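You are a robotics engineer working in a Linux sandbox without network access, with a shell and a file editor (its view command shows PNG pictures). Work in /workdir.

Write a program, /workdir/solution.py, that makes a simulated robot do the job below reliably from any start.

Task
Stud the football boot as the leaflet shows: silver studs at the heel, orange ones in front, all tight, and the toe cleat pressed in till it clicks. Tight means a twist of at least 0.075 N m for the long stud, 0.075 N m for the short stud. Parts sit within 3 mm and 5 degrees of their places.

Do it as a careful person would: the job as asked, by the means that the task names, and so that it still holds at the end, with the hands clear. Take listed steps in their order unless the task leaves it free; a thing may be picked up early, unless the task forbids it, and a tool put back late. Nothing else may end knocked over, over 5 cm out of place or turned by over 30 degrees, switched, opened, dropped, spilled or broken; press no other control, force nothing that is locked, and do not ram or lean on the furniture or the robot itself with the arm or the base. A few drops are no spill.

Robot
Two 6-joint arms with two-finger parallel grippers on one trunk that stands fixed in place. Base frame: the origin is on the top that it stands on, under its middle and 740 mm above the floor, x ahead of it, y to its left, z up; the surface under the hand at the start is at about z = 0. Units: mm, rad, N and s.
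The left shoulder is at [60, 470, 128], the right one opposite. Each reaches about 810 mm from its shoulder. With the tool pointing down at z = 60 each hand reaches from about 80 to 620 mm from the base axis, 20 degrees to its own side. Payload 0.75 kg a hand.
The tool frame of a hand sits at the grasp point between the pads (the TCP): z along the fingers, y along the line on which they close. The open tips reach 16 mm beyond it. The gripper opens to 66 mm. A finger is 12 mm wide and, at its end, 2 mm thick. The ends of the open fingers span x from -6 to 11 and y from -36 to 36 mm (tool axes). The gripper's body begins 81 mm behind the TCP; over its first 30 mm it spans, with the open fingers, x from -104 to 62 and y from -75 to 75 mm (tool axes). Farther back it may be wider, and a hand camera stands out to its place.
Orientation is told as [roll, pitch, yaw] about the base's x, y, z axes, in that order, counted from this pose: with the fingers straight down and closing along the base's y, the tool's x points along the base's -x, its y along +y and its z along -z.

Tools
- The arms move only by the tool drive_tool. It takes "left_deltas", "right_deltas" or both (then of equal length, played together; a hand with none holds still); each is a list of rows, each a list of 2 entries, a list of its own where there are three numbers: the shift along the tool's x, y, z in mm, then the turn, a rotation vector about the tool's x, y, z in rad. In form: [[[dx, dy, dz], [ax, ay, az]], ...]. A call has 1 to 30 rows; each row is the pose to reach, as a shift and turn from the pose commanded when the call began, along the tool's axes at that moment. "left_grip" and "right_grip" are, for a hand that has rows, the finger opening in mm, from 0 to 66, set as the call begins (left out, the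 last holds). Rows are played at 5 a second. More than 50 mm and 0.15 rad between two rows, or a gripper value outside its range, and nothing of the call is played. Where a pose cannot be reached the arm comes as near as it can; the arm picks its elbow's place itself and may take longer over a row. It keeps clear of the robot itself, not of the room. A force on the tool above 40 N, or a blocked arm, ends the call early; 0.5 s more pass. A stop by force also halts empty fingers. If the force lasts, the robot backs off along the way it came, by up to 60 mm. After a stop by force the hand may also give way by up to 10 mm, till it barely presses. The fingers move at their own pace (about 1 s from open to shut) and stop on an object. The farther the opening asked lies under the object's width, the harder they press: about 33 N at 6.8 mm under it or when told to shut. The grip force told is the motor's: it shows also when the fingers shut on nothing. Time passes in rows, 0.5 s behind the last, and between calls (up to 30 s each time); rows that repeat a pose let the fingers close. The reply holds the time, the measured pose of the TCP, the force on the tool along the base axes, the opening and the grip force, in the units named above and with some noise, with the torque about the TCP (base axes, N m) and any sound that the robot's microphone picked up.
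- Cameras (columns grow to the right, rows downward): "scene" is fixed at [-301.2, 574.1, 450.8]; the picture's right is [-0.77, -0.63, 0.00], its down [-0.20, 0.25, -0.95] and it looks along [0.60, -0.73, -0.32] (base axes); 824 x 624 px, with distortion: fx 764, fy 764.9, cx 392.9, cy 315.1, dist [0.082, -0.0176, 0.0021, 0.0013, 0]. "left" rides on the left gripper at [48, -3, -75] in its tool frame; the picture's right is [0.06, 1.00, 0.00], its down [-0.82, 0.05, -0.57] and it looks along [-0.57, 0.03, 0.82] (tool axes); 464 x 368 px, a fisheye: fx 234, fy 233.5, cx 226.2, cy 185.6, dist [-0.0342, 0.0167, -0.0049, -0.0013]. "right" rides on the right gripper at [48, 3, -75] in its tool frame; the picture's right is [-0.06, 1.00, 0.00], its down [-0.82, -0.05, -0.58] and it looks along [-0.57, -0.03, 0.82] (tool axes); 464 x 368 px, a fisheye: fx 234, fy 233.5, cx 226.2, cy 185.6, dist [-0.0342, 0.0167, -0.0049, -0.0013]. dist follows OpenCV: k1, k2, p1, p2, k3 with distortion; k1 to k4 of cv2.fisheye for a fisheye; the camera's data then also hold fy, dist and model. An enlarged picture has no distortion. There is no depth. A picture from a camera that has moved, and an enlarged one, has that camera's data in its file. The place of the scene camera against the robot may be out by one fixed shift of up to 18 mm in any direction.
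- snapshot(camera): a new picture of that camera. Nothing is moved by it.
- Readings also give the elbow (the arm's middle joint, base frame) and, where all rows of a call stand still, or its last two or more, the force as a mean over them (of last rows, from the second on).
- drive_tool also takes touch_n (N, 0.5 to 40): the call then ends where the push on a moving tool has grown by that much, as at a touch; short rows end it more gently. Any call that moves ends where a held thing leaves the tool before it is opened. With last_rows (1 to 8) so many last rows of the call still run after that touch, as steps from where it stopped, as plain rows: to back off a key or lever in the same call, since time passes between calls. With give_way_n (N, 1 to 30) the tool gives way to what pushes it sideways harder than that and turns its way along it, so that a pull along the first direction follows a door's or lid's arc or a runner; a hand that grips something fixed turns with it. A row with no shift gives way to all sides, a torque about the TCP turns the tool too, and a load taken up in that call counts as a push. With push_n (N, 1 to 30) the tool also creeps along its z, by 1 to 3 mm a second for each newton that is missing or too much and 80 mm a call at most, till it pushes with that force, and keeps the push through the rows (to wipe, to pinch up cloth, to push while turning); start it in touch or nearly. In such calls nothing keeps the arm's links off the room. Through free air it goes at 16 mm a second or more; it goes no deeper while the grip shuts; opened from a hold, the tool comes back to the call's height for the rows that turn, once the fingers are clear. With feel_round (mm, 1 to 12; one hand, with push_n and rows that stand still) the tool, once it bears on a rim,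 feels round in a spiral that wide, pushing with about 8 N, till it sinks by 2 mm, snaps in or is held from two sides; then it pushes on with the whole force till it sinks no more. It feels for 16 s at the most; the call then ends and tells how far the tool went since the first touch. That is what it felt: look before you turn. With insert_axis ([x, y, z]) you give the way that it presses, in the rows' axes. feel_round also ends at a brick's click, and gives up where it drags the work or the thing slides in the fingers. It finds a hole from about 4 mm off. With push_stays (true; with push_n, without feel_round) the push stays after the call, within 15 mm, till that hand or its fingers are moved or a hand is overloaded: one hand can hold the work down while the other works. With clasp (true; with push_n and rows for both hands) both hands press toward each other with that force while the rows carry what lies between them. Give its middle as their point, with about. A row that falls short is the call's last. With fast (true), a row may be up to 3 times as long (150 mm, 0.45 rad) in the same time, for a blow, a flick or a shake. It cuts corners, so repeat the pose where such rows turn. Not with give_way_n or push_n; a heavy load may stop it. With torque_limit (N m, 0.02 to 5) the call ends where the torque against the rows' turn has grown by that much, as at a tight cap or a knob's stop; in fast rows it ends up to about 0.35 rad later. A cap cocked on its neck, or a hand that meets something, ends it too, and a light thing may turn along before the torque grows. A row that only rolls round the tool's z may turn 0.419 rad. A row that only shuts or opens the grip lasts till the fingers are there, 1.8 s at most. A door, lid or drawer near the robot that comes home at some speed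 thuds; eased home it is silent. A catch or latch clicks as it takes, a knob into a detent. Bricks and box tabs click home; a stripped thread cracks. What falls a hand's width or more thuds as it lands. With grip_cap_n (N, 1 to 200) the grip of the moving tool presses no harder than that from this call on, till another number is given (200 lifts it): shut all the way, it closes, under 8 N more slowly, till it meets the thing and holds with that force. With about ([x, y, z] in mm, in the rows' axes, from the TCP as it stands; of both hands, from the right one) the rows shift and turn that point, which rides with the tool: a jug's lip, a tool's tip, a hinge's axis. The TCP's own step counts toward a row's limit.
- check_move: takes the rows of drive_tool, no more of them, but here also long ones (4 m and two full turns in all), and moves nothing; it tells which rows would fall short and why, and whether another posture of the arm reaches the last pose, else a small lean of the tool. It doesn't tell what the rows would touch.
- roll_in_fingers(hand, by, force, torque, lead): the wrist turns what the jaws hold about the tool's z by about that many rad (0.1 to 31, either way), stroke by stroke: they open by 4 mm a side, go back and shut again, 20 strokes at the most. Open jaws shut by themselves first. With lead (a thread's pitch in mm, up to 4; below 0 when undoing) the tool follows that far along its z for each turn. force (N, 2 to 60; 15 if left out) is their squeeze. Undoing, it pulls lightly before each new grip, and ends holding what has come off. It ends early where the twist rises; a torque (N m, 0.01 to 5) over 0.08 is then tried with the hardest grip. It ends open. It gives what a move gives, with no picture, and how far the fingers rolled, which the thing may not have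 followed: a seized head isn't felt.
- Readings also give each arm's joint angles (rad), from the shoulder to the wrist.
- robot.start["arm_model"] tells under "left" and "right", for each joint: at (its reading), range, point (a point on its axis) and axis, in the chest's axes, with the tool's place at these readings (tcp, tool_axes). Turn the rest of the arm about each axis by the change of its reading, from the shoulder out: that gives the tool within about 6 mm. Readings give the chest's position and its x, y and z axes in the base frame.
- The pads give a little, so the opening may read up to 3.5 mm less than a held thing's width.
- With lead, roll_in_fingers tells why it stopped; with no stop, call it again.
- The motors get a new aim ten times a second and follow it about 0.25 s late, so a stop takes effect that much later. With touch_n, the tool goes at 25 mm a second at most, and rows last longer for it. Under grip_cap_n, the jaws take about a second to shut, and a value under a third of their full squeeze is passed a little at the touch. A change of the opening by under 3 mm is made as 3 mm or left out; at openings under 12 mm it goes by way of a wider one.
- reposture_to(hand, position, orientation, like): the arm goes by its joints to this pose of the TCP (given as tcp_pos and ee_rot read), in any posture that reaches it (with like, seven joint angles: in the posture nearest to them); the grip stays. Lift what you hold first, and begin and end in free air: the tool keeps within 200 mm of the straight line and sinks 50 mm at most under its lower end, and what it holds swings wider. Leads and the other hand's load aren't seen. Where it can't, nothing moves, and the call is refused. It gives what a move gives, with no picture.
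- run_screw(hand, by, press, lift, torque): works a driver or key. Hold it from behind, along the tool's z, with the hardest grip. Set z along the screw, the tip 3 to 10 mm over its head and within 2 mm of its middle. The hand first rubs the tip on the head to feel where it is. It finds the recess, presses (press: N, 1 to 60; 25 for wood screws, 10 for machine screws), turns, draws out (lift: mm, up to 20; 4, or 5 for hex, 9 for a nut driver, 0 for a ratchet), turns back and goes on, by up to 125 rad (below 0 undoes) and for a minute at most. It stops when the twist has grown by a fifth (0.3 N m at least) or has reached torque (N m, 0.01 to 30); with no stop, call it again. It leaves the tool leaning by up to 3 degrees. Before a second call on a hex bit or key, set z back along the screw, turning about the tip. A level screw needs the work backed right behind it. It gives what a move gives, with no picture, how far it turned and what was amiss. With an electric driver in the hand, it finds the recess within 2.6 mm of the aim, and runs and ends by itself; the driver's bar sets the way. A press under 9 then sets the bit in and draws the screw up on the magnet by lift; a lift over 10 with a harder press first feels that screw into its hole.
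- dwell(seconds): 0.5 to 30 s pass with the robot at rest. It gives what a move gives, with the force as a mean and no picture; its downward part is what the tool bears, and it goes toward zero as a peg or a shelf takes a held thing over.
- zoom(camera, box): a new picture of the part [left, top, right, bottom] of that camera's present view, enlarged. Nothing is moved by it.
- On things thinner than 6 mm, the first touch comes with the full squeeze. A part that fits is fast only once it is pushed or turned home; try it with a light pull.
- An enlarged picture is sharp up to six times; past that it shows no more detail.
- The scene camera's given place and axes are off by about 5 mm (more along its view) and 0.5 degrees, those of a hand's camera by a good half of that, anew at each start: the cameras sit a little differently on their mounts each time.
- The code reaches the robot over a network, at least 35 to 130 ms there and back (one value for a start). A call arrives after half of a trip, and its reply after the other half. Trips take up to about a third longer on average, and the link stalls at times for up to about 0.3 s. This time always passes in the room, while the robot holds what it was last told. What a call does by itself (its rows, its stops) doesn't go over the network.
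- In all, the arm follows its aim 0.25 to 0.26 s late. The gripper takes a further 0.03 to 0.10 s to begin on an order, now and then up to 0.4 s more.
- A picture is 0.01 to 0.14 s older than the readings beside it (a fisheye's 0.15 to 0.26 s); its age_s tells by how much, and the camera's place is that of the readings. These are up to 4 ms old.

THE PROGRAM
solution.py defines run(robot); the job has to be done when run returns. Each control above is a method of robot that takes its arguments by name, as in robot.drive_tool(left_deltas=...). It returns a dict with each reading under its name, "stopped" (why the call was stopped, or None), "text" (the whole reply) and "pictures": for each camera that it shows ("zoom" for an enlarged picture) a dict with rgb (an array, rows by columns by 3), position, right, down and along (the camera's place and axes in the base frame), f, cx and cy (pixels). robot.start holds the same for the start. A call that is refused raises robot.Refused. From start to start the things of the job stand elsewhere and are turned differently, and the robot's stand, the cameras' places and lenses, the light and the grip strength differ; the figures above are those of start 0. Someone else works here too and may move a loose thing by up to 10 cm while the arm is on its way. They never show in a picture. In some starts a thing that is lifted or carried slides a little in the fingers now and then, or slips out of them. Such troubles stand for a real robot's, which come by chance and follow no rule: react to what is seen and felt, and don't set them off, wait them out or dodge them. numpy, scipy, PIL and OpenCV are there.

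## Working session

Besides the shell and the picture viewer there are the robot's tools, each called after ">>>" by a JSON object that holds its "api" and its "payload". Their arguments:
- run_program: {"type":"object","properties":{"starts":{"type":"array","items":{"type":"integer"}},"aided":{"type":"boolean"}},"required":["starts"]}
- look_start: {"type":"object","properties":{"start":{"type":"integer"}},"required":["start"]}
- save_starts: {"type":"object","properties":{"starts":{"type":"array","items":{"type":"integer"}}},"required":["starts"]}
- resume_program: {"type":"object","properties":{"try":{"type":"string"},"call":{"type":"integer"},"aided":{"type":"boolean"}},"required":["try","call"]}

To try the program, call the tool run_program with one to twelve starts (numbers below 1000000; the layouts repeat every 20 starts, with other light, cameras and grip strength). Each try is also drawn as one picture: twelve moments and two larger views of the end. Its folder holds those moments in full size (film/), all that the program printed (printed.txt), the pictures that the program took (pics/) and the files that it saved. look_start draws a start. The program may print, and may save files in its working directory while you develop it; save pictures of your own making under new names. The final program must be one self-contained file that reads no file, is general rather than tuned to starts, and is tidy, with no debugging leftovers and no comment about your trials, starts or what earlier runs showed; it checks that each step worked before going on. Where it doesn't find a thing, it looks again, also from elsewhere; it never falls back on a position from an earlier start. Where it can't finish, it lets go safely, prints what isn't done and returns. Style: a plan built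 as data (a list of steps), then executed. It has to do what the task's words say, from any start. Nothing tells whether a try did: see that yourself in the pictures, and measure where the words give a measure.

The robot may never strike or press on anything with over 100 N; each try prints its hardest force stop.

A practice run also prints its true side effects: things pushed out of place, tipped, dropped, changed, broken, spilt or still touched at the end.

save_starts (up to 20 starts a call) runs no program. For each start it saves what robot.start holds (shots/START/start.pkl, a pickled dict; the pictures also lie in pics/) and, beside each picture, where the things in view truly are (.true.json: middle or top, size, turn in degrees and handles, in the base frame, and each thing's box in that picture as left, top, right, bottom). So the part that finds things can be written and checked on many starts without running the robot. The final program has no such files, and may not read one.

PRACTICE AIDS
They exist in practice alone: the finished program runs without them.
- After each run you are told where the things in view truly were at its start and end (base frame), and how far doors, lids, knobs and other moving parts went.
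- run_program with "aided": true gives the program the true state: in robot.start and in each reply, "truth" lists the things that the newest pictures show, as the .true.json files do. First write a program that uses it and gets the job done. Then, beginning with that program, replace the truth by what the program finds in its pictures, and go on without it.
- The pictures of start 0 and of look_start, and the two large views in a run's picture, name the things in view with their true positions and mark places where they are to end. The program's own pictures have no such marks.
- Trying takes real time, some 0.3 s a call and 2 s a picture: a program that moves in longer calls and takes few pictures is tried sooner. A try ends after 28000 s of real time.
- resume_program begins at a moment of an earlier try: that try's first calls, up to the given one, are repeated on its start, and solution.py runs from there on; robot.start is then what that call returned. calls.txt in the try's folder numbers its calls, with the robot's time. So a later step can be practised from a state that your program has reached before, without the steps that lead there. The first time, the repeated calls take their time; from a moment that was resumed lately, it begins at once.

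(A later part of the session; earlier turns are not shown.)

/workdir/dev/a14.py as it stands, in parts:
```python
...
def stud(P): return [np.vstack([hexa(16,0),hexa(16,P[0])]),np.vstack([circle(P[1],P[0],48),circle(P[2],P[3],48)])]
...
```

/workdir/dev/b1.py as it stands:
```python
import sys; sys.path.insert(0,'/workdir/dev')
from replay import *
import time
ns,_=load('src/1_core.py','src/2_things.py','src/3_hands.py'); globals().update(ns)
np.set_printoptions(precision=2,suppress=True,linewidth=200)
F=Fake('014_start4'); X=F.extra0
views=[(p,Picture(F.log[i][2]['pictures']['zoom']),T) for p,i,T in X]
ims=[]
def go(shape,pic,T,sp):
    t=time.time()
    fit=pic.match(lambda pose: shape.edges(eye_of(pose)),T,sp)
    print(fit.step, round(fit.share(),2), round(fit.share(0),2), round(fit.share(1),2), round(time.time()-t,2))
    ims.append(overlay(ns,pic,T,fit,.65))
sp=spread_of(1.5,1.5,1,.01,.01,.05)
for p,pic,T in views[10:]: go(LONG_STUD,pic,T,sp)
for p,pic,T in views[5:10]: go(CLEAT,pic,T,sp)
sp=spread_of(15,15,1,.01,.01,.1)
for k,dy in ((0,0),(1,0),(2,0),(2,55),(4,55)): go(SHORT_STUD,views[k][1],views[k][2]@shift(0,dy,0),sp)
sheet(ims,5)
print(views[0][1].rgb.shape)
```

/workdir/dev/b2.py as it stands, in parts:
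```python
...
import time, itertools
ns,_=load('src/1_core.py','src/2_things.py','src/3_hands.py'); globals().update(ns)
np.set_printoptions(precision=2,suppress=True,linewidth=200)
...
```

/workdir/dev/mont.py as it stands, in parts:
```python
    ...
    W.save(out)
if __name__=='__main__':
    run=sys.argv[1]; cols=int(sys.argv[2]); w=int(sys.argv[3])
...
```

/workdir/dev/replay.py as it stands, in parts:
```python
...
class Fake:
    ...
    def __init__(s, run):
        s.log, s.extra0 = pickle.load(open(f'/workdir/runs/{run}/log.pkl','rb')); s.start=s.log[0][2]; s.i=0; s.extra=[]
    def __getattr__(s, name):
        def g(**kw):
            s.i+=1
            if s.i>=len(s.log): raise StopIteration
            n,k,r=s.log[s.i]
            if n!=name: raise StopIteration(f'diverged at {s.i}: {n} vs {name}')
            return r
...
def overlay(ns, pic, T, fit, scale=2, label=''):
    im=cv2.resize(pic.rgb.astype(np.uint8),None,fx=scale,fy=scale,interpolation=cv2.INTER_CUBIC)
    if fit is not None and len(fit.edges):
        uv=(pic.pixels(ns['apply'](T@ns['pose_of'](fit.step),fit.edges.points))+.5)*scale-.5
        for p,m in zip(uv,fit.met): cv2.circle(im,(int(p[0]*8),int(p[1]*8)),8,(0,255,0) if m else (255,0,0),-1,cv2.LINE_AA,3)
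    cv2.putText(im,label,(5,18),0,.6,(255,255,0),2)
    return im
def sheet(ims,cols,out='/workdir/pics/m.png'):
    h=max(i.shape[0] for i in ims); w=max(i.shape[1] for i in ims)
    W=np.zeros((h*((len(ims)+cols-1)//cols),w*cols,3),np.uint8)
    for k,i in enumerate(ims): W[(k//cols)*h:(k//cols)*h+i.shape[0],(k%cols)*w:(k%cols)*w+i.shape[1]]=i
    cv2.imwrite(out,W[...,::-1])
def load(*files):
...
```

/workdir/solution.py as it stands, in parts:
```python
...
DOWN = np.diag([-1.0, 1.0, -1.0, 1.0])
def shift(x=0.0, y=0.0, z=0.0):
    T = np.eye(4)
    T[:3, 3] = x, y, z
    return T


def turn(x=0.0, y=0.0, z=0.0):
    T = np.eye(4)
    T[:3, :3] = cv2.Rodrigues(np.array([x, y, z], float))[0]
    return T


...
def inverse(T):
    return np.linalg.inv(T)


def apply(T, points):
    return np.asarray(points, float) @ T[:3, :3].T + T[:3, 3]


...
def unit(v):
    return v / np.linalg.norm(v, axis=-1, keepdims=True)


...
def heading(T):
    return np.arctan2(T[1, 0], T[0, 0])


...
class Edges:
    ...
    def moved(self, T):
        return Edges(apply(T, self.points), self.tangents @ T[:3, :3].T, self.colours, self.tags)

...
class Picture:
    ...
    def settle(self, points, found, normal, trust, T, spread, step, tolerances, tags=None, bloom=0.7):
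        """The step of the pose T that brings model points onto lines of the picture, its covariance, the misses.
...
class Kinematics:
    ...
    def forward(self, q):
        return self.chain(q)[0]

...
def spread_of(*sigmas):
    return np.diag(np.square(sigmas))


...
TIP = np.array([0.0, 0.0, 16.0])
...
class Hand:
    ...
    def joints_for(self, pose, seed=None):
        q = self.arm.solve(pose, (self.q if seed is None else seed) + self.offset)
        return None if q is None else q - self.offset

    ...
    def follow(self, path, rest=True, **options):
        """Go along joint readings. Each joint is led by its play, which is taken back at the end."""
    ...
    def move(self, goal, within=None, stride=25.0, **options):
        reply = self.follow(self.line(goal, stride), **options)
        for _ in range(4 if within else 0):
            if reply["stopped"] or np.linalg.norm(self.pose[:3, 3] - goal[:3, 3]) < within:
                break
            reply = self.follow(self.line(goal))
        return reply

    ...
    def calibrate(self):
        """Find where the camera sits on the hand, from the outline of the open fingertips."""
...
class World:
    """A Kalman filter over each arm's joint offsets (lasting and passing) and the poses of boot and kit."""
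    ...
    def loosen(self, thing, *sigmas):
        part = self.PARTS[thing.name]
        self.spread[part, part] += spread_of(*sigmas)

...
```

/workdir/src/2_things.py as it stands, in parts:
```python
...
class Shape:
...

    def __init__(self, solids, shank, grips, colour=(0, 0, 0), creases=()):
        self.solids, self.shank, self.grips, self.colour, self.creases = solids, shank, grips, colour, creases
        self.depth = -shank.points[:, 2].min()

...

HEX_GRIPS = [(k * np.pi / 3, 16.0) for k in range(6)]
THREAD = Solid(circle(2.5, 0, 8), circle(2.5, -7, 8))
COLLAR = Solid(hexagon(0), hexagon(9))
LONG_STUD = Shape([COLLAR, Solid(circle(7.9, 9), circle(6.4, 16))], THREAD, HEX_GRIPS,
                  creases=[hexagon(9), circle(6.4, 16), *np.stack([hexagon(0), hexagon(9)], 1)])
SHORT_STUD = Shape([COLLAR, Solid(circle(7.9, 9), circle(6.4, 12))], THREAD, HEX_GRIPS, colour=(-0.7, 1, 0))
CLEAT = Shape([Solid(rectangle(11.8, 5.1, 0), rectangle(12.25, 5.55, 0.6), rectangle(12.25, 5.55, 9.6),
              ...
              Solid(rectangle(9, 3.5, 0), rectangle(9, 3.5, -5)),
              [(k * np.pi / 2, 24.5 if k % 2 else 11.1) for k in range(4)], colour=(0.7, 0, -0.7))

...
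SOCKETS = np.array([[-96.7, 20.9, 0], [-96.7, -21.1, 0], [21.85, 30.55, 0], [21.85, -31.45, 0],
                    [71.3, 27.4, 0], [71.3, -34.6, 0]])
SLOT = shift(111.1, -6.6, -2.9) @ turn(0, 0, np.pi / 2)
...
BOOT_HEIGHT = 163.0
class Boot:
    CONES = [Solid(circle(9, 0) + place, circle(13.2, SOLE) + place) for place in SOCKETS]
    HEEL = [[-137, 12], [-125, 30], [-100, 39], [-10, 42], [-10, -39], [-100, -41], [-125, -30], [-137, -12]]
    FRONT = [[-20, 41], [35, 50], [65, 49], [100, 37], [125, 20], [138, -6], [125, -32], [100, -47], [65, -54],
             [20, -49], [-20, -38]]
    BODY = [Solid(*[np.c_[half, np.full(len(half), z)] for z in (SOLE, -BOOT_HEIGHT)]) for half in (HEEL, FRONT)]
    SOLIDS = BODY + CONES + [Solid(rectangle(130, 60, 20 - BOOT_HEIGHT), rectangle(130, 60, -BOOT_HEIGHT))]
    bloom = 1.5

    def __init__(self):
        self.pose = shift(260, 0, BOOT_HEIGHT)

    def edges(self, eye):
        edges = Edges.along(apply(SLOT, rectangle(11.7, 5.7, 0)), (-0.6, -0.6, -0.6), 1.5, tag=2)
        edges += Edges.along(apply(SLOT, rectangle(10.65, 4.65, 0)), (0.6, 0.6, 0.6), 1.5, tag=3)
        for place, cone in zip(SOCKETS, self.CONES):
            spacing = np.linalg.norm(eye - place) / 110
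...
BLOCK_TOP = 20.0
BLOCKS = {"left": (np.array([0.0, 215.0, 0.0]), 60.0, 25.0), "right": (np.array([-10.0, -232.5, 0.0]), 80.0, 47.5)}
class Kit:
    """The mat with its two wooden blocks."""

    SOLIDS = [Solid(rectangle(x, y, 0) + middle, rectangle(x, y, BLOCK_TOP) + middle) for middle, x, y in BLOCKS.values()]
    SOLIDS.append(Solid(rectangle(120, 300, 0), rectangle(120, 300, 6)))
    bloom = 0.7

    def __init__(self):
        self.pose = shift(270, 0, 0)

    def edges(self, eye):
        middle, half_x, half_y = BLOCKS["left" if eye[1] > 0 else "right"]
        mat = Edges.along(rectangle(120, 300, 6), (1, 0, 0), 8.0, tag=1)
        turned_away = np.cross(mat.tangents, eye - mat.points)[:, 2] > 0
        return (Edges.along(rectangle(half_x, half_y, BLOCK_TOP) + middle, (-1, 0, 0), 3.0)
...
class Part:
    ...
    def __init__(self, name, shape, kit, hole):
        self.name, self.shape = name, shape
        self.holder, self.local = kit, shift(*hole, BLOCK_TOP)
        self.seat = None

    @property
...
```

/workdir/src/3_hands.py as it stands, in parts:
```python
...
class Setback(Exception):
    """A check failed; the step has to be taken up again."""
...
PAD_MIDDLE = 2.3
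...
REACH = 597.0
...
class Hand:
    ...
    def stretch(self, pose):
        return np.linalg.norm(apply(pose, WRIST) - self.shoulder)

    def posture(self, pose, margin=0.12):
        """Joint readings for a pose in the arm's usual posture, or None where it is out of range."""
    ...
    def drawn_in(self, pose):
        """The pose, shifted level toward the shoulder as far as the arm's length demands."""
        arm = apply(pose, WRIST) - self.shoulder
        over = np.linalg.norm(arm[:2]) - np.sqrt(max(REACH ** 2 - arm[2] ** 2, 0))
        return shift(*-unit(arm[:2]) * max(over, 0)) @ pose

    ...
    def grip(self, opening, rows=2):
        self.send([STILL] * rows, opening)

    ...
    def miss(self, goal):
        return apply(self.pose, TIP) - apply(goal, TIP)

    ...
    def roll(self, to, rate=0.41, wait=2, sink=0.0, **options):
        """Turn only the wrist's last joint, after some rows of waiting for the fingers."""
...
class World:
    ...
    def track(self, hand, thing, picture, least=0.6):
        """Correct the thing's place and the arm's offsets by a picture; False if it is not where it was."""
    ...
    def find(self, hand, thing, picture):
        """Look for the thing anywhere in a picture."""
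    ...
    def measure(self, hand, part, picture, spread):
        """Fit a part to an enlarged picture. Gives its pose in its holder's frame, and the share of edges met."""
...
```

```bash
cd /workdir && sed -i 's/^sp=spread_of(1.5,1.5,1,.01,.01,.05)/sp=spread_of(3,3,1,.01,.01,.05)/' dev/b1.py && python dev/b1.py | head -10
```

```text
[ 0.47 -0.36 -0.03 -0.01  0.01 -0.  ] 0.83 0.84 0.82 0.16
[ 0.27 -0.18  0.4  -0.01  0.   -0.01] 0.87 0.89 0.86 0.43
[ 0.45 -8.03  0.2  -0.02  0.    0.01] 0.92 0.89 0.94 0.58
[-0.19 -0.5  -0.1  -0.01  0.01  0.  ] 0.96 0.99 0.94 0.48
[ 2.72 -0.44  0.09 -0.02  0.   -0.01] 0.87 0.86 0.87 0.59
[-0.28 -0.26  1.11 -0.02 -0.    0.  ] 0.94 0.94 0.0 0.1
[-0.43 -0.41  1.04 -0.01  0.    0.01] 0.77 0.77 0.0 0.36
[-0.22 -0.79  0.57  0.   -0.   -0.  ] 0.75 0.75 0.0 0.6
[-0.82  0.58 -0.45  0.02  0.   -0.  ] 0.92 0.92 0.0 0.52
[-0.15  0.62 -0.46  0.02 -0.    0.  ] 0.96 0.96 0.0 0.41
```

```bash
cd /workdir && python - <<'EOF'
p='src/2_things.py'; s=open(p).read()
s=s.replace('''    def __init__(self, solids, shank, grips, colour=(0, 0, 0), creases=()):
        self.solids, self.shank, self.grips, self.colour, self.creases = solids, shank, grips, colour, creases
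''','''    def __init__(self, solids, shank, grips, turns, colour=(0, 0, 0), creases=()):
        self.solids, self.shank, self.colour, self.creases = solids, shank, colour, creases
        self.grips, self.turns = grips, turns
''')
s=s.replace('''HEX_GRIPS = [(k * np.pi / 3, 16.0) for k in range(6)]
''','''HEX_GRIPS = {16.0: np.arange(6) * np.pi / 3}
ANY_TURN = np.arange(24) * np.pi / 12
''')
s=s.replace("THREAD, HEX_GRIPS,\n","THREAD, HEX_GRIPS, ANY_TURN,\n").replace("THREAD, HEX_GRIPS, colour","THREAD, HEX_GRIPS, ANY_TURN, colour")
s=s.replace('''[(k * np.pi / 2, 24.5 if k % 2 else 11.1) for k in range(4)], colour''','''{11.1: (0, np.pi), 24.5: (-np.pi / 2, np.pi / 2)}, (0, np.pi), colour''')
s=s.replace('''        self.pose = shift(260, 0, BOOT_HEIGHT)

''','''        self.pose = shift(260, 0, BOOT_HEIGHT)

    def focus(self, side):
        return self.pose[:3, 3]

''')
s=s.replace('''        self.pose = shift(270, 0, 0)

''','''        self.pose = shift(270, 0, 0)

    def focus(self, side):
        return apply(self.pose, BLOCKS[side][0] + [0, 0, BLOCK_TOP])

''')
s=s.replace('''    bloom = 1.5
''','''    name, bloom = "boot", 1.5
''').replace('''    bloom = 0.7
''','''    name, bloom = "kit board", 0.7
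''')
s=s.replace('''        self.seat = None
''','''        self.seat, self.width, self.screwed = None, None, 0.0
''')
open(p,'w').write(s)
EOF
cat > src/4_job.py <<'EOF'


# ----------------------------------------------------------------- the job

CLEAR = 215.0
LEANS = np.radians([0, 8, -8, 15, -15, 22, 28, -22, 33, -28, 38])
VIEWS = [(0, 0, 0.0), (0, 80, 0.5), (0, -80, -0.5), (-90, 0, 0.0), (80, 0, 0.0), (-60, 0, -1.0), (-60, 0, 1.0)]
PITCH = 0.8
START_HEIGHT = 5.0
ROLL_END = 2.93
STROKE = 5 * np.pi / 3
TORQUE = 0.13


def grasp(yaw, lean):
    """The tool's pose in a part's frame, with the pads on its flats."""
    beyond = (3 - 5 * abs(np.sin(lean))) / np.cos(lean)
    return turn(0, 0, yaw) @ shift(0, 0, 4.5) @ DOWN @ turn(0, lean, 0) @ shift(-PAD_MIDDLE, 0, beyond - TIP[2])


def up(height, pose):
    return shift(0, 0, height) @ pose


class Job:
    def __init__(self, robot):
        self.world = World(robot)
        self.boot, self.kit = self.world.things

    # getting about

    @staticmethod
    def raised(hand, pose):
        return hand.drawn_in(up(max(CLEAR - apply(pose, TIP)[2], 0), pose))

    def rise(self, hand):
        if apply(hand.pose, TIP)[2] < CLEAR - 10:
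            path = hand.line(hand.drawn_in(up(22, hand.pose)), 8.0)
            hand.follow(path + hand.line(self.raised(hand, hand.pose), 40.0, path[-1]))

    def swing(self, hand, pose, **options):
        """Go over everything to the clear height above a pose."""
        self.rise(hand)
        end = hand.posture(self.raised(hand, pose), 0.03)
        if end is None:
            raise Setback("a place is out of reach")
        path = []
        for q in np.linspace(hand.q, end, int(np.abs(end - hand.q).max() / 0.11) + 2)[1:]:
            lifted = hand.joints_for(self.raised(hand, hand.arm.forward(q + hand.offset)), q)
            path.append(q if lifted is None else lifted)
        hand.follow(path, **options)

    def park(self, hand):
        place = shift(330, 450 * np.sign(hand.shoulder[1]), 270) @ DOWN
        if np.linalg.norm(hand.miss(place)) > 60:
            self.swing(hand, place)

    def travel(self, hand, pose, **options):
        self.park(self.world.left if hand is self.world.right else self.world.right)
        self.swing(hand, pose, **options)

    # looking

    def locate(self, hand, thing):
        """Look for a thing from one viewpoint after another."""
        for dx, dy, swerve in VIEWS:
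            target = thing.focus(hand.side) + [dx, dy, 0]
            toward = target - hand.shoulder
            height = max(target[2] + 120, 260)
            self.travel(hand, shift(*target[:2], height) @ turn(0, 0, np.arctan2(toward[1], toward[0]) + swerve)
                        @ shift(-0.3 * (height - target[2])) @ DOWN)
            if self.world.find(hand, thing, hand.picture()):
                return
        raise Setback(f"the {thing.name} is not found")

    def know(self, hand, *things):
        for thing in things:
            if thing not in self.world.found:
                self.locate(hand, thing)

    def look(self, hand, thing):
        """Bring a thing's place up to date; the step is planned anew if it has moved."""
        world, before, picture = self.world, thing.pose, hand.picture()
        if not world.track(hand, thing, picture):
            world.loosen(thing, 6, 0.04)
            if not (world.track(hand, thing, picture) or world.find(hand, thing, picture)):
                world.found.discard(thing)
                raise Setback(f"the {thing.name} is not where it was")
        if np.linalg.norm(thing.pose[:3, 3] - before[:3, 3]) > 25:
            raise Setback(f"the {thing.name} has moved")

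    def examine(self, hand, part, spread, least=0.55):
        """Measure a part in an enlarged picture; False if it isn't seen there."""
        picture = hand.picture(apply(inverse(hand.pose) @ part.pose, [0, 0, 8]))
        local, share = self.world.measure(hand, part, picture, spread)
        if share >= least:
            part.local = local
        return share >= least

    def check_hold(self, hand, part):
        """Make sure that the part is between the fingers, and measure how it sits there."""
        axes = block_diag(part.local[:3, :3], part.local[:3, :3])
        if hand.gap < part.width - 4.5:
            part.holder = None
            raise Setback(f"the {part.name} is not between the fingers")
        if not self.examine(hand, part, axes.T @ spread_of(1.5, 0.4, 1.5, 0.01, 0.06, 0.01) @ axes):
            raise Setback(f"the {part.name} is not seen well between the fingers")

    # planning

    def strain(self, hand, pose, part, thing):
        """How awkward it is to work at a pose: infinite where it can't be done."""
        if hand.stretch(up(25, pose)) > REACH:
            return np.inf
        q = hand.posture(pose)
        clearance = -1 if q is None else self.world.clearance(pose, part)
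        if clearance < 5 or hand.posture(self.raised(hand, pose), 0.06) is None:
            return np.inf
        looking_away = pose[:2, 0] @ unit(thing.focus(hand.side)[:2] - pose[:2, 3])
        return max(25 - clearance, 0) ** 2 / 300 + 0.03 * abs(q[5]) + 0.1 * (1 + looking_away)

    def best_seat(self, hand, part, seat, hold):
        """The least awkward of the turns in which a part, held like that, fits its seat."""
        seats = [seat @ turn(0, 0, angle) for angle in part.shape.turns]
        costs = [self.strain(hand, self.boot.pose @ each @ up(START_HEIGHT, hold), part, self.boot) for each in seats]
        return min(costs), seats[int(np.argmin(costs))]

    def route(self, part, seat):
        """The hand, hold and grip width with which a part is best carried to a seat, or None."""
        least, best = np.inf, None
        for lean in LEANS:
            leaning = 1.5 * max(lean, -1.6 * lean)
            for hand in self.world.hands if leaning < least else ():
                for width, yaws in part.shape.grips.items():
                    holds = [grasp(yaw, lean) for yaw in yaws]
                    costs = [self.strain(hand, part.pose @ hold, part, part.holder) for hold in holds]
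                    cost, hold = leaning + min(costs) + width / 100, holds[int(np.argmin(costs))]
                    if cost < least:
                        cost += self.best_seat(hand, part, seat, hold)[0]
                    if cost < least:
                        least, best = cost, (hand, hold, width)
        return best

    # carrying

    def fetch(self, part, hand, hold, width):
        thing = part.holder
        self.travel(hand, part.pose @ hold, grip=width + 14)
        self.look(hand, thing)
        for height in (90, 24):
            if apply(hand.pose, TIP)[2] > part.pose[2, 3] + height + 15:
                hand.move(hand.drawn_in(up(height, part.pose @ hold)), 30.0)
                self.look(hand, thing)
        if not self.examine(hand, part, spread_of(3, 3, 1, 0.01, 0.01, 0.05)):
            raise Setback(f"the {part.name} is not where it was")
        hand.settle(part.pose @ hold, 1.2)
        if self.examine(hand, part, spread_of(1.5, 1.5, 1, 0.005, 0.005, 0.03)):
            hand.settle(part.pose @ hold, 0.9)
        hand.grip(max(width - 11, 0), 4)
        if abs(hand.gap - width + 1) > 2.5:
            raise Setback(f"the {part.name} is not gripped by its flats")
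        part.holder, part.local, part.width = hand, inverse(hold), width
        self.rise(hand)
        self.check_hold(hand, part)

    def hover(self, part, seat):
        """Bring the held part's shank just over its seat. Gives the seat, turned as suits the arm."""
        hand = part.holder
        cost, seat = self.best_seat(hand, part, seat, inverse(part.local))
        if cost == np.inf:
            raise Setback(f"the {part.name}'s seat is out of reach")

        def over(height):
            return self.boot.pose @ seat @ up(height, inverse(part.local))
        self.travel(hand, over(0))
        self.look(hand, self.boot)
        hand.move(hand.drawn_in(over(26)))
        self.check_hold(hand, part)
        self.look(hand, self.boot)
        for _ in range(3):
            hand.settle(over(part.shape.depth + 3), 0.6)
            self.look(hand, self.boot)
            if np.linalg.norm(hand.miss(over(part.shape.depth + 3))[:2]) < 0.8:
                return seat
        raise Setback(f"the {part.name} does not come to rest over its seat")

    def stand(self, part, seat):
        """Set the held part into the mouth of a seat, and let go."""
        hand = part.holder
        seat = self.hover(part, seat)
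        goal = self.boot.pose @ seat @ up(START_HEIGHT - 1, inverse(part.local))
        hand.move(goal, 2.0, free=False)
        self.look(hand, self.boot)
        self.check_hold(hand, part)
        place = (inverse(self.boot.pose @ seat) @ part.pose)[:3, 3]
        if np.linalg.norm(place[:2]) > 1.8 or place[2] > START_HEIGHT + 1.3:
            raise Setback(f"the {part.name} has not gone into its seat")
        hand.grip(part.width + 12)
        part.holder, part.local = self.boot, seat @ shift(0, 0, START_HEIGHT)
        self.rise(hand)

    # screwing

    def driving_pose(self, hand, stud, lean):
        """The tool over a stud, its axis leaning toward the shoulder, with the wrist rolled back for a stroke."""
        centre = apply(stud.pose, [0, 0, 5])
        sideways = np.cross([0, 0, 1], unit((hand.shoulder - centre) * [1, 1, 0]))
        upright = self.boot.pose @ stud.seat @ turn(0, 0, heading(stud.local))
        upright[:3, 3] = 0
        return shift(*centre) @ turn(*lean * sideways) @ upright @ DOWN @ shift(0, 0, 3 - TIP[2])

    def screw(self, stud):
        world = self.world
        hand = min(world.hands, key=lambda each: np.linalg.norm(each.shoulder - stud.pose[:3, 3]))
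        lean = next((lean for lean in np.radians(np.arange(0, 25))
                     if hand.stretch(up(12, self.driving_pose(hand, stud, lean))) < REACH), None)
        if lean is None:
            raise Setback(f"the {stud.name} is out of reach")

        def goal(roll):
            """The driving pose on those flats for which the wrist's roll is nearest to the given one."""
            pose = self.driving_pose(hand, stud, lean)
            q = hand.posture(pose @ turn(0, 0, 0), -0.2)
            if q is None:
                raise Setback(f"the {stud.name} is out of reach")
            return pose @ turn(0, 0, np.round((roll - q[5]) / (np.pi / 3)) * np.pi / 3)
        first = ROLL_END - STROKE
        self.travel(hand, goal(first), grip=28)
        self.look(hand, self.boot)
        hand.move(hand.drawn_in(up(22, goal(hand.q[5]))))
        self.look(hand, self.boot)
        if not self.examine(hand, stud, spread_of(2, 2, 1.5, 0.02, 0.02, 0.12)):
            raise Setback(f"the {stud.name} does not stand in its socket")
        for _ in range(14):
            hand.settle(goal(hand.q[5]), 0.8)
            start = hand.q[5]
            slow = stud.screwed > 2 * np.pi * START_HEIGHT / PITCH - 8
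            stopped = hand.roll(ROLL_END, 0.2 if slow else 0.41, 3, 0.7, grip=10, torque_limit=TORQUE)
            angle = hand.q[5] - start
            stud.screwed += angle
            stud.local = stud.local @ shift(0, 0, -PITCH * angle / (2 * np.pi)) @ turn(0, 0, -angle)
            hand.roll(hand.q[5] - np.pi / 3 * min(5, int((hand.q[5] + ROLL_END) / (np.pi / 3))), grip=26)
            world.loosen(self.boot, 0.7, 0.005)
            self.look(hand, self.boot)
            self.examine(hand, stud, spread_of(1, 1, 1, 0.01, 0.01, 0.1))
            if stopped:
                break
        self.rise(hand)

    # the steps

    def survey(self, _=None):
        world = self.world
        for hand in world.hands:
            if not hand.calibrated:
                hand.calibrate()
        self.know(world.left, self.boot, self.kit)
        front = sorted(SOCKETS[2:], key=lambda place: -np.linalg.norm(apply(self.boot.pose, place) - world.right.shoulder))
        for part, seat in zip(world.parts, [shift(*place) for place in (*SOCKETS[:2], *front)] + [SLOT]):
            part.seat = seat

    def insert(self, part):
        if part.holder not in self.world.hands:
            way = self.route(part, part.seat)
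            if way is None:
                raise Setback(f"no way is found to carry the {part.name}")
            self.fetch(part, *way)
        self.stand(part, part.seat)
EOF
cat > dev/h2.py <<'EOF'


# ================= dev harness
import pickle, traceback, time as _time
np.set_printoptions(precision=2, suppress=True, linewidth=220)
class Rec:
    def __init__(s, robot):
        s.robot = robot; s.start = robot.start; s.Refused = robot.Refused; s.log = [("start", {}, robot.start)]; s.extra = []
    def __getattr__(s, name):
        f = getattr(s.robot, name)
        def g(**kw):
            try: r = f(**kw)
            except s.Refused as e:
                s.log.append((name, kw, {"refused": str(e)})); P("REFUSED", name, e); raise
            s.log.append((name, kw, r))
            w = words(r)
            if name == "drive_tool" and (r.get("stopped") or w): P("   drive:", r.get("stopped"), "|", w[:200])
            return r
        return g
    def save(s):
        def slim(r):
            r = dict(r)
            if "pictures" in r: r["pictures"] = {k: {**v, "rgb": cv2.imencode(".png", np.asarray(v["rgb"]))[1] if False else None} for k, v in r["pictures"].items()}
            return r
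        pickle.dump(([s.log[0]] + [(n, k, slim(r)) for n, k, r in s.log[1:]], s.extra), open("log.pkl", "wb"))
def words(r):
    keep = [l for l in r.get("text", "").split("\n") if l.strip() and not l.startswith(("left_", "right_", "chest", "time_s", "left joints", "right joints", "truth"))]
    return " | ".join(keep)
REC = None; LOG = []
def P(*a):
    t = next((r["time_s"] for _, _, r in REC.log[::-1] if "time_s" in r), 0) if REC else 0
    line = "%4d %6.1f " % (len(REC.log) - 1 if REC else 0, t) + " ".join(("%.2f" % x) if isinstance(x, float) else str(x) for x in a)
    LOG.append(line)
def truth(name):
    for _, _, r in REC.log[::-1]:
        if r.get("truth"): return [t for t in r["truth"] if name in t["name"]]
    return []
def wrapm(cls, name, after=None, before=None):
    f = getattr(cls, name)
    def g(s, *a, **k):
        if before: before(s, *a, **k)
        r = f(s, *a, **k)
        if after: after(s, r, *a, **k)
        return r
    setattr(cls, name, g)
_fit = Picture.match
def _match(s, model, T, spread, bloom=0.7):
    r = _fit(s, model, T, spread, bloom); s.last = (T, r); return r
Picture.match = _match
def _xyz(T): return np.r_[T[:3, 3], np.degrees(heading(T)), np.degrees(np.arccos(min(1, abs(T[2, 2]))))]
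wrapm(World, "track", lambda s, r, hand, thing, pic, *a, **k: P("   track", hand.side[0], thing.name, r, "share", float(pic.last[1].share()), "n", len(pic.last[1].met), "step", pic.last[1].step[:3], "pose", _xyz(thing.pose)))
wrapm(World, "find", lambda s, r, hand, thing, pic, *a, **k: P("   find", hand.side[0], thing.name, r, "pose", _xyz(thing.pose)))
def _meas(s, r, hand, part, pic, *a, **k):
    tr = [t for t in truth("") if ("stud" in t["name"] or "cleat" in t["name"]) and t["size"][0] < 50 and np.linalg.norm(np.array(t["centre"]) - part.pose[:3, 3]) < 25]
    P("   measure", part.name, "share", float(r[1]), "step", pic.last[1].step * [1, 1, 1, 57.3, 57.3, 57.3], "local", _xyz(r[0]), "in tool", (inverse(hand.pose) @ part.holder.pose @ r[0])[:3, 3], [(t["centre"], t["yaw"], t["tilt"]) for t in tr])
wrapm(World, "measure", _meas)
def _st(h): return ("q7", float(h.q[5]), "F", h.reply[h.side + "_wrist_force"], "T", h.reply[h.side + "_wrist_torque"], "gap", h.gap, h.reply[h.side + "_gripper_force"])
wrapm(Hand, "settle", lambda s, r, goal, *a, **k: P("   settle", s.side[0], s.miss(goal)))
wrapm(Hand, "grip", lambda s, r, *a, **k: P("   grip", a, *_st(s)))
wrapm(Hand, "roll", lambda s, r, *a, **k: P("   roll", np.array(a), *_st(s), "tip", apply(s.pose, TIP)))
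wrapm(Hand, "calibrate", lambda s, r: P("   calibrate", s.side, s.calibrated, s.mount[:3, 3]))
wrapm(Job, "route", lambda s, r, part, *a, **k: P("   route", part.name, r and (r[0].side, _xyz(r[1]), r[2])))
for _n in ("survey", "insert", "screw", "fetch", "stand", "hover", "press", "inspect", "locate", "recover"):
    if hasattr(Job, _n): wrapm(Job, _n, before=lambda s, *a, _n=_n, **k: P(_n.upper(), *[getattr(x, "name", getattr(x, "side", "")) for x in a]))
_si = Setback.__init__
def _sinit(s, *a): _si(s, *a); P("!! SETBACK", *a)
Setback.__init__ = _sinit
_main = globals().get("run")
def run(robot):
    global REC
    REC = Rec(robot); t0 = _time.time()
    try: globals().get("main", _main)(REC)
    except Exception: P(traceback.format_exc()); print(traceback.format_exc()[-600:])
    P("END real", _time.time() - t0)
    open("log.txt", "w").write("\n".join(LOG) + "\n")
    print("\n".join(l[:110] for l in LOG if "!!" in l or "END" in l or "REFUSED" in l))
    REC.save()
EOF
cat > dev/t1.py <<'EOF'
def main(robot):
    job = Job(robot); job.survey()
    for part in (job.world.parts[0], job.world.parts[2]):
        job.insert(part); job.screw(part)
EOF
cat > dev/mk.sh <<'EOF'
#!/bin/bash
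cd /workdir && cat src/*.py dev/h2.py $@ > solution.py && python -c "import solution"
EOF
chmod +x dev/mk.sh; dev/mk.sh dev/t1.py; tail -20 runs/014_start4/calls.txt
```

```text
40 38.4 s drive_tool
41 41.8 s drive_tool
42 42.0 s snapshot
43 44.1 s drive_tool
44 44.2 s snapshot
45 44.4 s zoom
46 46.1 s drive_tool
47 46.2 s snapshot
48 46.4 s zoom
49 48.8 s drive_tool
50 48.9 s snapshot
51 49.1 s zoom
52 51.5 s drive_tool
53 51.7 s snapshot
54 51.8 s zoom
55 56.5 s drive_tool
56 57.7 s drive_tool
57 57.9 s snapshot
58 58.0 s zoom
59 60.5 s drive_tool
```

```bash
cd /workdir && cat > dev/b3.py <<'EOF'
import sys,json,time,pickle; sys.path.insert(0,'/workdir/dev')
import numpy as np,glob
ns={}; exec(compile(''.join(open(f).read() for f in sorted(glob.glob('/workdir/src/*.py'))),'all','exec'),ns); globals().update(ns)
np.set_printoptions(precision=2,suppress=True,linewidth=200)
L=json.load(open('/workdir/dev/layouts.json')); L['10'][2]=[275,-25,10]
class R: pass
for k in (sys.argv[1:] or L):
    b,by,kp,ky=L[k]
    r=R(); r.start=pickle.load(open(f'/workdir/shots/{k}/start.pkl','rb'))
    job=Job(r); w=job.world
    job.boot.pose=shift(b[0],b[1],163)@turn(0,0,np.radians(by)); job.kit.pose=shift(kp[0],kp[1],0)@turn(0,0,np.radians(ky))
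    w.found={job.boot,job.kit}
    for h in w.hands: h.calibrated=True
    job.survey(); out=[]; t=time.time()
    for p in w.parts:
        way=job.route(p,p.seat)
        if way is None: out.append('NONE'); 
        else:
            h,hold,width=way; c,seat=job.best_seat(h,p,p.seat,hold)
            lean=np.degrees(np.arcsin(hold[2,0]))
            out.append('%s%+3.0f w%2.0f c%2.0f/%2.0f q%+.1f/%+.1f'%(h.side[0],-lean,width,w.clearance(p.pose@hold,p),w.clearance(job.boot.pose@seat@up(5,hold),p),h.posture(p.pose@hold)[5],h.posture(job.boot.pose@seat@up(5,hold))[5]))
        p.holder,p.local=job.boot,p.seat
    print(k.rjust(2),' | '.join(out),'%.1fs'%(time.time()-t))
EOF
python dev/b3.py
```

```text
 0 l -0 w16 c26/32 q+1.0/+0.1 | l -0 w16 c26/23 q-2.3/-0.9 | r -0 w16 c18/32 q-1.1/-1.6 | r -0 w16 c22/24 q-0.2/-0.9 | r-15 w16 c14/28 q+1.7/+0.5 | r-15 w16 c21/19 q+1.6/-0.3 | r -0 w11 c26/20 q+1.2/+0.6 3.8s
 1 l -0 w16 c18/32 q+1.9/-0.6 | l -0 w16 c26/22 q+1.8/+0.8 | r -0 w16 c18/32 q-0.4/-1.4 | r -0 w16 c22/27 q-0.5/+0.6 | r -8 w16 c19/21 q+2.8/-0.6 | r -0 w16 c26/22 q+1.7/+0.0 | r -0 w11 c20/20 q+0.8/+0.9 2.5s
 2 l-22 w16 c13/26 q+1.3/-0.6 | l-28 w16 c19/25 q+1.1/-1.1 | r+15 w16 c22/29 q-0.3/-0.6 | r +8 w16 c25/25 q-1.6/+0.3 | r -0 w16 c26/24 q+0.9/-0.4 | r -0 w16 c26/24 q-2.3/-0.2 | r -0 w11 c26/20 q+1.0/+1.3 2.8s
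 3 l-22 w16 c21/26 q-1.4/-0.8 | l-15 w16 c23/23 q+1.6/-1.4 | r -0 w16 c18/32 q-0.2/+0.9 | r -0 w16 c22/27 q-1.4/-1.0 | r -0 w16 c26/24 q+1.0/+0.4 | r -0 w16 c26/24 q-2.3/+0.0 | r -0 w11 c26/20 q+1.1/+1.7 3.3s
 4 l-15 w16 c14/28 q+1.8/-0.2 | l -8 w16 c19/24 q+1.8/-1.1 | r -0 w16 c18/32 q-0.2/-1.4 | r -0 w16 c22/27 q-1.4/+0.5 | r -0 w16 c22/24 q+1.0/-0.7 | r -0 w16 c21/23 q-2.3/-0.1 | r -0 w11 c26/20 q+1.1/+0.9 3.1s
 5 l-15 w16 c14/28 q+1.7/+2.2 | l-15 w16 c19/23 q+1.6/+1.9 | r-22 w16 c21/26 q+2.8/-2.8 | r-22 w16 c21/26 q+2.5/-2.6 | r-15 w16 c23/25 q+0.8/-2.2 | r -8 w16 c25/21 q-2.1/+2.5 | r-33 w24 c17/11 q+1.5/+2.9 2.8s
 6 l -8 w16 c25/30 q+0.8/+2.7 | l-22 w16 c21/14 q-1.7/+2.9 | r -0 w16 c18/32 q-0.3/-2.3 | r -0 w16 c22/24 q-1.5/-2.8 | r -0 w16 c26/27 q+0.9/-1.4 | r -0 w16 c26/22 q-2.4/-1.6 | r -0 w11 c26/20 q+0.9/-0.9 2.7s
 7 l -8 w16 c25/30 q+0.7/+2.6 | l-22 w16 c21/14 q-2.0/+2.9 | r-15 w16 c22/28 q+2.7/-2.4 | r -0 w16 c22/24 q-1.4/-2.9 | r -0 w16 c18/27 q+1.9/-1.5 | r -0 w16 c21/22 q+2.8/-1.7 | r-15 w24 c23/16 q+2.2/-2.5 2.9s
 8 l -0 w16 c26/32 q+0.9/+0.5 | l -0 w16 c26/22 q-2.4/-0.0 | r-15 w16 c17/28 q-1.1/-2.7 | r-15 w16 c23/25 q+2.4/-2.6 | r -0 w16 c26/27 q+0.7/-0.9 | r -0 w16 c26/22 q-2.5/-1.1 | r-15 w11 c23/13 q+0.6/+2.6 2.6s
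 9 l -0 w16 c26/32 q+0.8/+0.7 | l -0 w16 c26/22 q-2.5/+0.2 | r -8 w16 c18/30 q+0.8/-1.9 | r -0 w16 c26/24 q+2.9/-2.4 | r-22 w16 c10/24 q+1.6/-1.8 | r-22 w16 c16/24 q+2.9/-1.7 | r -0 w24 c26/20 q+2.7/-2.1 3.1s
10 l-22 w16 c21/26 q+0.7/+2.4 | l-28 w16 c19/12 q-1.5/-2.7 | r -8 w16 c16/30 q-0.3/+2.8 | r -8 w16 c25/24 q+2.6/-1.9 | r -0 w16 c18/23 q+1.9/+2.6 | r -0 w16 c26/23 q-2.4/-2.2 | r+22 w24 c23/16 q-1.2/+0.2 2.8s
11 r-28 w16 c19/24 q-2.8/-1.4 | l-22 w16 c21/26 q-1.7/-2.7 | r -0 w16 c18/32 q-0.3/+2.0 | r -0 w16 c22/24 q-1.5/+1.6 | r -0 w16 c18/27 q+1.9/+0.1 | r -0 w16 c26/22 q+2.8/+0.8 | r -0 w11 c26/17 q+0.9/-0.2 2.6s
12 l -0 w16 c26/32 q+0.6/-1.7 | l -0 w16 c26/22 q+2.6/-0.4 | r+22 w16 c23/28 q-0.4/+0.0 | r+15 w16 c24/27 q-1.6/-0.1 | r-15 w16 c23/22 q+0.8/+2.4 | r +8 w16 c26/25 q-2.4/-0.0 | r -0 w11 c26/20 q+1.0/+2.2 2.3s
13 l-22 w16 c14/26 q+1.4/+0.8 | l-22 w16 c21/26 q+2.7/+0.6 | r-33 w16 c17/22 q-1.3/-2.9 | r-28 w16 c19/24 q+1.9/-2.8 | r-22 w16 c21/26 q+0.6/-2.7 | r-15 w16 c23/26 q-2.1/-2.6 | NONE 3.2s
14 l -0 w16 c24/32 q+1.0/+0.7 | l -0 w16 c24/22 q-2.3/+0.2 | r-22 w16 c21/26 q+2.4/-2.4 | r-15 w16 c23/25 q+2.5/-2.6 | r -8 w16 c25/24 q+0.7/-2.0 | r -0 w16 c26/22 q-2.4/-1.1 | r-15 w11 c23/13 q+0.7/+2.6 2.7s
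15 l -0 w16 c25/32 q+1.1/+0.6 | l -0 w16 c26/22 q-2.2/+0.2 | r-15 w16 c17/28 q-0.9/-2.5 | r-15 w16 c23/25 q+2.6/-2.4 | r -0 w16 c26/27 q+1.0/-0.8 | r -0 w16 c26/22 q-2.3/-0.9 | r +8 w11 c26/17 q+1.4/-0.3 2.8s
16 l -0 w16 c19/32 q+1.1/+1.7 | l-15 w16 c23/19 q+1.6/-2.5 | r-15 w16 c17/28 q-0.9/-2.7 | r -8 w16 c20/24 q-1.2/-2.8 | r -8 w16 c25/24 q+0.8/+2.8 | r -0 w16 c26/22 q-2.3/-2.0 | r-22 w24 c21/14 q+2.1/-2.7 2.6s
17 l-15 w16 c23/28 q+0.7/-2.4 | l -0 w16 c26/24 q-2.3/+2.7 | r -0 w16 c18/32 q-0.3/+1.9 | r -0 w16 c22/24 q-1.5/+1.4 | r -0 w16 c26/27 q+0.9/-0.0 | r -0 w16 c26/22 q-2.4/+0.6 | r -0 w11 c26/20 q+0.9/+2.8 2.4s
18 l-28 w16 c19/24 q+0.6/-2.8 | l-22 w16 c21/26 q-1.7/+2.8 | r -0 w16 c18/32 q-0.3/+1.9 | r -0 w16 c22/27 q-1.5/+2.1 | r -0 w16 c26/27 q+0.9/+0.6 | r -0 w16 c24/22 q-2.4/+0.7 | r -0 w11 c26/17 q+0.9/+0.2 2.6s
19 l -8 w16 c16/30 q+1.6/+0.1 | l -0 w16 c26/22 q-2.4/-0.8 | r-28 w16 c17/25 q+0.6/-2.4 | r-22 w16 c21/22 q+2.6/-2.5 | r+15 w16 c22/27 q+2.2/-0.1 | r +8 w16 c26/25 q-2.4/-0.2 | r +8 w24 c26/22 q-0.6/-1.1 3.4s
```

>>> {"api": "run_program", "payload": {"starts": [0], "aided": true}}

```text
start 0: the program ran to its end; ended at 44 s after 40 calls; force stops 0; side effects: none; picture: runs/015_start0/film.png
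truly, at the start (base frame, mm): mounted football boot middle [220.0, 5.0, 85.0], turned -65.0 degrees; long stud middle [255.0, 240.0, 25.0], turned -90.0 degrees; long stud middle [195.0, 240.0, 25.0], turned -90.0 degrees; short stud middle [270.0, -180.0, 23.0], turned -90.0 degrees; short stud middle [215.0, -180.0, 23.0], turned -90.0 degrees; short stud middle [270.0, -235.0, 23.0], turned -90.0 degrees; short stud middle [215.0, -235.0, 23.0], turned -90.0 degrees; toe cleat middle [160.0, -207.0, 24.0], turned -90.0 degrees; stud kit board middle [225.0, 25.0, 10.0], turned -90.0 degrees; stud leaflet middle [520.0, 25.0, 133.0], turned -90.0 degrees
truly, at the end (base frame, mm): mounted football boot middle [220.0, 5.0, 85.0], turned -65.0 degrees; long stud middle [255.0, 240.0, 25.0], turned -90.0 degrees; long stud middle [199.0, 101.0, 173.0], turned -155.0 degrees; short stud middle [270.0, -180.0, 23.0], turned -90.0 degrees; short stud middle [215.0, -180.0, 23.0], turned -90.0 degrees; short stud middle [270.0, -235.0, 23.0], turned -90.0 degrees; short stud middle [215.0, -235.0, 23.0], turned -90.0 degrees; toe cleat middle [160.0, -207.0, 24.0], turned -90.0 degrees; stud kit board middle [225.0, 25.0, 10.0], turned -90.0 degrees; stud leaflet middle [520.0, 25.0, 133.0], turned -90.0 degrees
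~~~~~~~~^^^^^
  File "solution.py", line 1191, in main
    job.insert(part); job.screw(part)
                      ~~~~~~~~~^^^^^^
  File "solution.py", line 1152, in g
    r = f(s, *a, **k)
  File "solution.py", line 1072, in screw
    hand.move(hand.drawn_in(up(22, goal(hand.q[5]))))
    ~~~~~~~~~^^^^^^^^^^^^^^^^^^^^^^^^^^^^^^^^^^^^^^^^
  File "solution.py", line 665, in move
    self.follow(self.line(goal, stride), **options)
                ~~~~~~~~~^^^^^^^^^^^^^^
  File "solution.py", line 661, in line
    raise Setback("a pose is out of reach")
<run_path>.Setback: a pose is out of reach

  40   43.9 !! SETBACK a pose is out of reach
  40   43.9 END real 51.51
```

```bash
cd /workdir && cut -c1-230 runs/015_start0/log.txt | head -70; wc -l src/*.py; sed -n 600,606p solution.py
```

```text
   0    0.0 SURVEY
   3    0.0    calibrate left True [ 48.11  -5.67 -76.42]
   6    0.0    calibrate right True [ 44.66   2.36 -73.11]
   6    0.0 LOCATE left boot
   9    6.6    find l boot True pose [217.79   3.59 162.96 -65.91   0.33]
   9    6.6 LOCATE left kit board
  11   10.2    find l kit board True pose [223.55  24.28  -0.    -0.41   0.01]
  11   10.2 INSERT silver stud
  11   10.2    route silver stud ('left', array([  2.3,   0. ,  17.5, 180. ,   0. ]), 16.0)
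  11   10.2 FETCH silver stud left  
  13   13.6    track l kit board True share 1.00 n 179 step [0.36 0.32 0.63] pose [223.34  25.59  -0.    -0.63   0.01]
  15   15.5    track l kit board True share 1.00 n 138 step [ 0.22 -0.01  1.17] pose [222.71  26.42  -0.    -0.77   0.01]
  17   17.2    track l kit board True share 0.99 n 101 step [0.76 0.21 0.99] pose [222.82  27.1    0.    -0.8    0.01]
  18   17.2    measure silver stud share 0.97 step [ 0.2   0.32  0.49  0.09 -0.69  0.01] local [-29.8  215.32  20.49   0.01   0.69] in tool [ 1.78  1.36 42.26] [([195.0, 240.0, 25.0], -90.0, 0)]
  20   20.4    settle l [ 0.17 -0.14  0.36]
  21   20.4    measure silver stud share 0.95 step [-0.21  0.04  0.12  0.09 -0.14  0.06] local [-30.01 215.36  20.61   0.07   0.85] in tool [ 2.68  0.18 17.74] [([195.0, 240.0, 25.0], -90.0, 0)]
  22   21.7    settle l [0.26 0.16 0.09]
  23   23.6    grip (5.0, 4) q7 1.04 F [-0.1, -2.4, 1.3] T [0.13, 0.06, 0.02] gap 15.00 29.00
  25   26.1    measure silver stud share 0.95 step [-0.1   0.09 -0.52  0.07  0.24  0.23] local [  2.4    0.09  18.02 179.77   0.25] in tool [ 2.4   0.09 18.02] [([195.0, 240.0, 217.0], -90.0, 0)]
  25   26.1 STAND silver stud 
  25   26.1 HOVER silver stud 
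  27   29.2    track l boot True share 0.91 n 207 step [ 1.24 -1.66  1.45] pose [221.44   5.44 162.99 -65.48   0.5 ]
  29   30.6    measure silver stud share 0.88 step [-0.02 -0.01  0.   -0.09  0.06 -0.05] local [  2.42   0.08  18.01 179.83   0.31] in tool [ 2.42  0.08 18.01] [([199.0, 101.0, 195.0], -155.0, 1)]
  30   30.6    track l boot True share 0.89 n 224 step [-0.69 -0.04  0.02] pose [221.26   5.99 163.01 -65.57   0.45]
  32   33.5    settle l [ 0.15  0.37 -0.44]
  33   33.5    track l boot True share 0.87 n 206 step [ 0.38 -0.14  0.46] pose [221.33   5.91 163.03 -65.47   0.46]
  35   35.2    track l boot True share 0.88 n 207 step [-0.35  0.21 -0.23] pose [221.44   6.08 163.03 -65.46   0.47]
  36   35.2    measure silver stud share 0.80 step [ 0.24  0.01 -0.12  0.04 -0.62 -0.  ] local [  2.18   0.09  18.13 179.83   0.31] in tool [ 2.18  0.09 18.13] [([198.0, 101.0, 173.0], -155.0, 0)]
  37   37.1    grip (28.0,) q7 0.07 F [1.2, -2.1, 1.8] T [0.13, 0.08, -0.01] gap 27.90 0.10
  38   38.9 SCREW silver stud
  40   43.9    track l boot True share 0.93 n 153 step [-1.24  0.88  0.38] pose [221.35   6.22 163.03 -65.68   0.39]
  40   43.9 !! SETBACK a pose is out of reach
  40   43.9 Traceback (most recent call last):
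  File "solution.py", line 1182, in run
    try: globals().get("main", _main)(REC)
         ~~~~~~~~~~~~~~~~~~~~~~~~~~~~^^^^^
  File "solution.py", line 1191, in main
    job.insert(part); job.screw(part)
                      ~~~~~~~~~^^^^^^
  File "solution.py", line 1152, in g
    r = f(s, *a, **k)
  File "solution.py", line 1072, in screw
    hand.move(hand.drawn_in(up(22, goal(hand.q[5]))))
    ~~~~~~~~~^^^^^^^^^^^^^^^^^^^^^^^^^^^^^^^^^^^^^^^^
  File "solution.py", line 665, in move
    self.follow(self.line(goal, stride), **options)
                ~~~~~~~~~^^^^^^^^^^^^^^
  File "solution.py", line 661, in line
    raise Setback("a pose is out of reach")
<run_path>.Setback: a pose is out of reach

  40   43.9 END real 51.51
  343 src/1_core.py
  164 src/2_things.py
  335 src/3_hands.py
  268 src/4_job.py
 1110 total
        if q is None:
            return None
        q[5] = wrap(q[5])
        within = (q > self.arm.limits[:, 0] + margin) & (q < self.arm.limits[:, 1] - margin)
        return q if within.all() and q[4] > 0.35 and q[2] > 0.35 else None

    def drawn_in(self, pose):
```

```bash
cd /workdir && cat > dev/rp.py <<'EOF'
import pickle, sys, glob, numpy as np, cv2
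sys.path.insert(0,'/workdir/dev')
from replay import overlay, sheet
class Done(BaseException): pass
class Fake:
    class Refused(Exception): pass
    def __init__(s, run):
        s.run=run; s.log,_=pickle.load(open(f'/workdir/runs/{run}/log.pkl','rb')); s.start=s.log[0][2]; s.i=0
    def reply(s,i):
        r=dict(s.log[i][2])
        if 'refused' in r: raise s.Refused(r['refused'])
        if r.get('pictures') and i:
            r['pictures']={k:{**v,'rgb':cv2.imread(f'/workdir/runs/{s.run}/pics/{i:03d}_{k}.png')[...,::-1]} for k,v in r['pictures'].items()}
        return r
    def __getattr__(s, name):
        def g(**kw):
            s.i+=1
            if s.i>=len(s.log): raise Done('end')
            n,k,r=s.log[s.i]
            if n!=name: raise Done(f'diverged at {s.i}: {n} vs {name}')
            return s.reply(s.i)
        return g
def load(path):
    ns={}; exec(compile(open(path).read(),path,'exec'),ns); return ns
def replay(run, path=None, show=(), hook=None, scale=1.0, cols=4):
    """replays a run with its own (or another) program; draws the fits of the calls in show"""
    ns=load(path or f'/workdir/runs/{run}/solution.py'); F=Fake(run); ims={}
    P=ns['Picture']; i0=P.__init__; m0=P.match; f0=P.fit
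    def init(self,d):
        i0(self,d); self.i=F.i
        if F.i in show: ims[F.i]=overlay(ns,self,None,None,scale,str(F.i))
    def fit(self,model,T,*a,**k):
        r=f0(self,model,T,*a,**k)
        if self.i in show: ims[self.i]=overlay(ns,self,T,r,scale,'%d %.2f'%(self.i,r.share()))
        return r
    def match(self,model,T,*a,**k):
        r=m0(self,model,T,*a,**k)
        if self.i in show: ims[self.i]=overlay(ns,self,T,r,scale,'%d %.2f'%(self.i,r.share()))
        return r
    P.__init__=init; P.match=match; P.fit=fit
    ns['REC']=ns['Rec'](F)
    if hook: hook(ns,F)
    if show:
        g0=ns['Rec'].__getattr__
        def ga(s,name):
            if F.i>=max(show): raise Done('shown')
            return g0(s,name)
        ns['Rec'].__getattr__=ga
    try: ns.get('main',ns['_main'])(ns['REC'])
    except Done as e: print(e)
    finally:
        if ims: sheet([ims[k] for k in sorted(ims)],cols)
    return ns
if __name__=='__main__':
    run=sys.argv[1]; show=[int(x) for x in sys.argv[2].split(',')]
    ns=replay(run, sys.argv[3] if len(sys.argv)>3 and sys.argv[3]!='-' else None, show, scale=float(sys.argv[4]) if len(sys.argv)>4 else 1.0)
EOF
cat > /tmp/d.py <<'EOF'
import sys; sys.path.insert(0,'/workdir/dev')
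from rp import *
def hook(ns,F):
    H=ns['Hand']; l0=H.line
    def line(s,goal,*a,**k):
        if F.i>=40: print(s.q, s.posture(goal,-1), s.arm.limits.T, s.offset)
        return l0(s,goal,*a,**k)
    H.line=line
replay('015_start0',hook=hook,show=[18,21,25,27,29,30,33,35,36,41])
EOF
python /tmp/d.py 2>&1 | tail -8
```

```text
             ~^^^^^^
  File "/workdir/dev/rp.py", line 21, in g
    return s.reply(s.i)
           ~~~~~~~^^^^^
  File "/workdir/dev/rp.py", line 13, in reply
    r['pictures']={k:{**v,'rgb':cv2.imread(f'/workdir/runs/{s.run}/pics/{i:03d}_{k}.png')[...,::-1]} for k,v in r['pictures'].items()}
                                ~~~~~~~~~~~~~~~~~~~~~~~~~~~~~~~~~~~~~~~~~~~~~~~~~~~~~~~~~^^^^^^^^^^
TypeError: 'NoneType' object is not subscriptable
```

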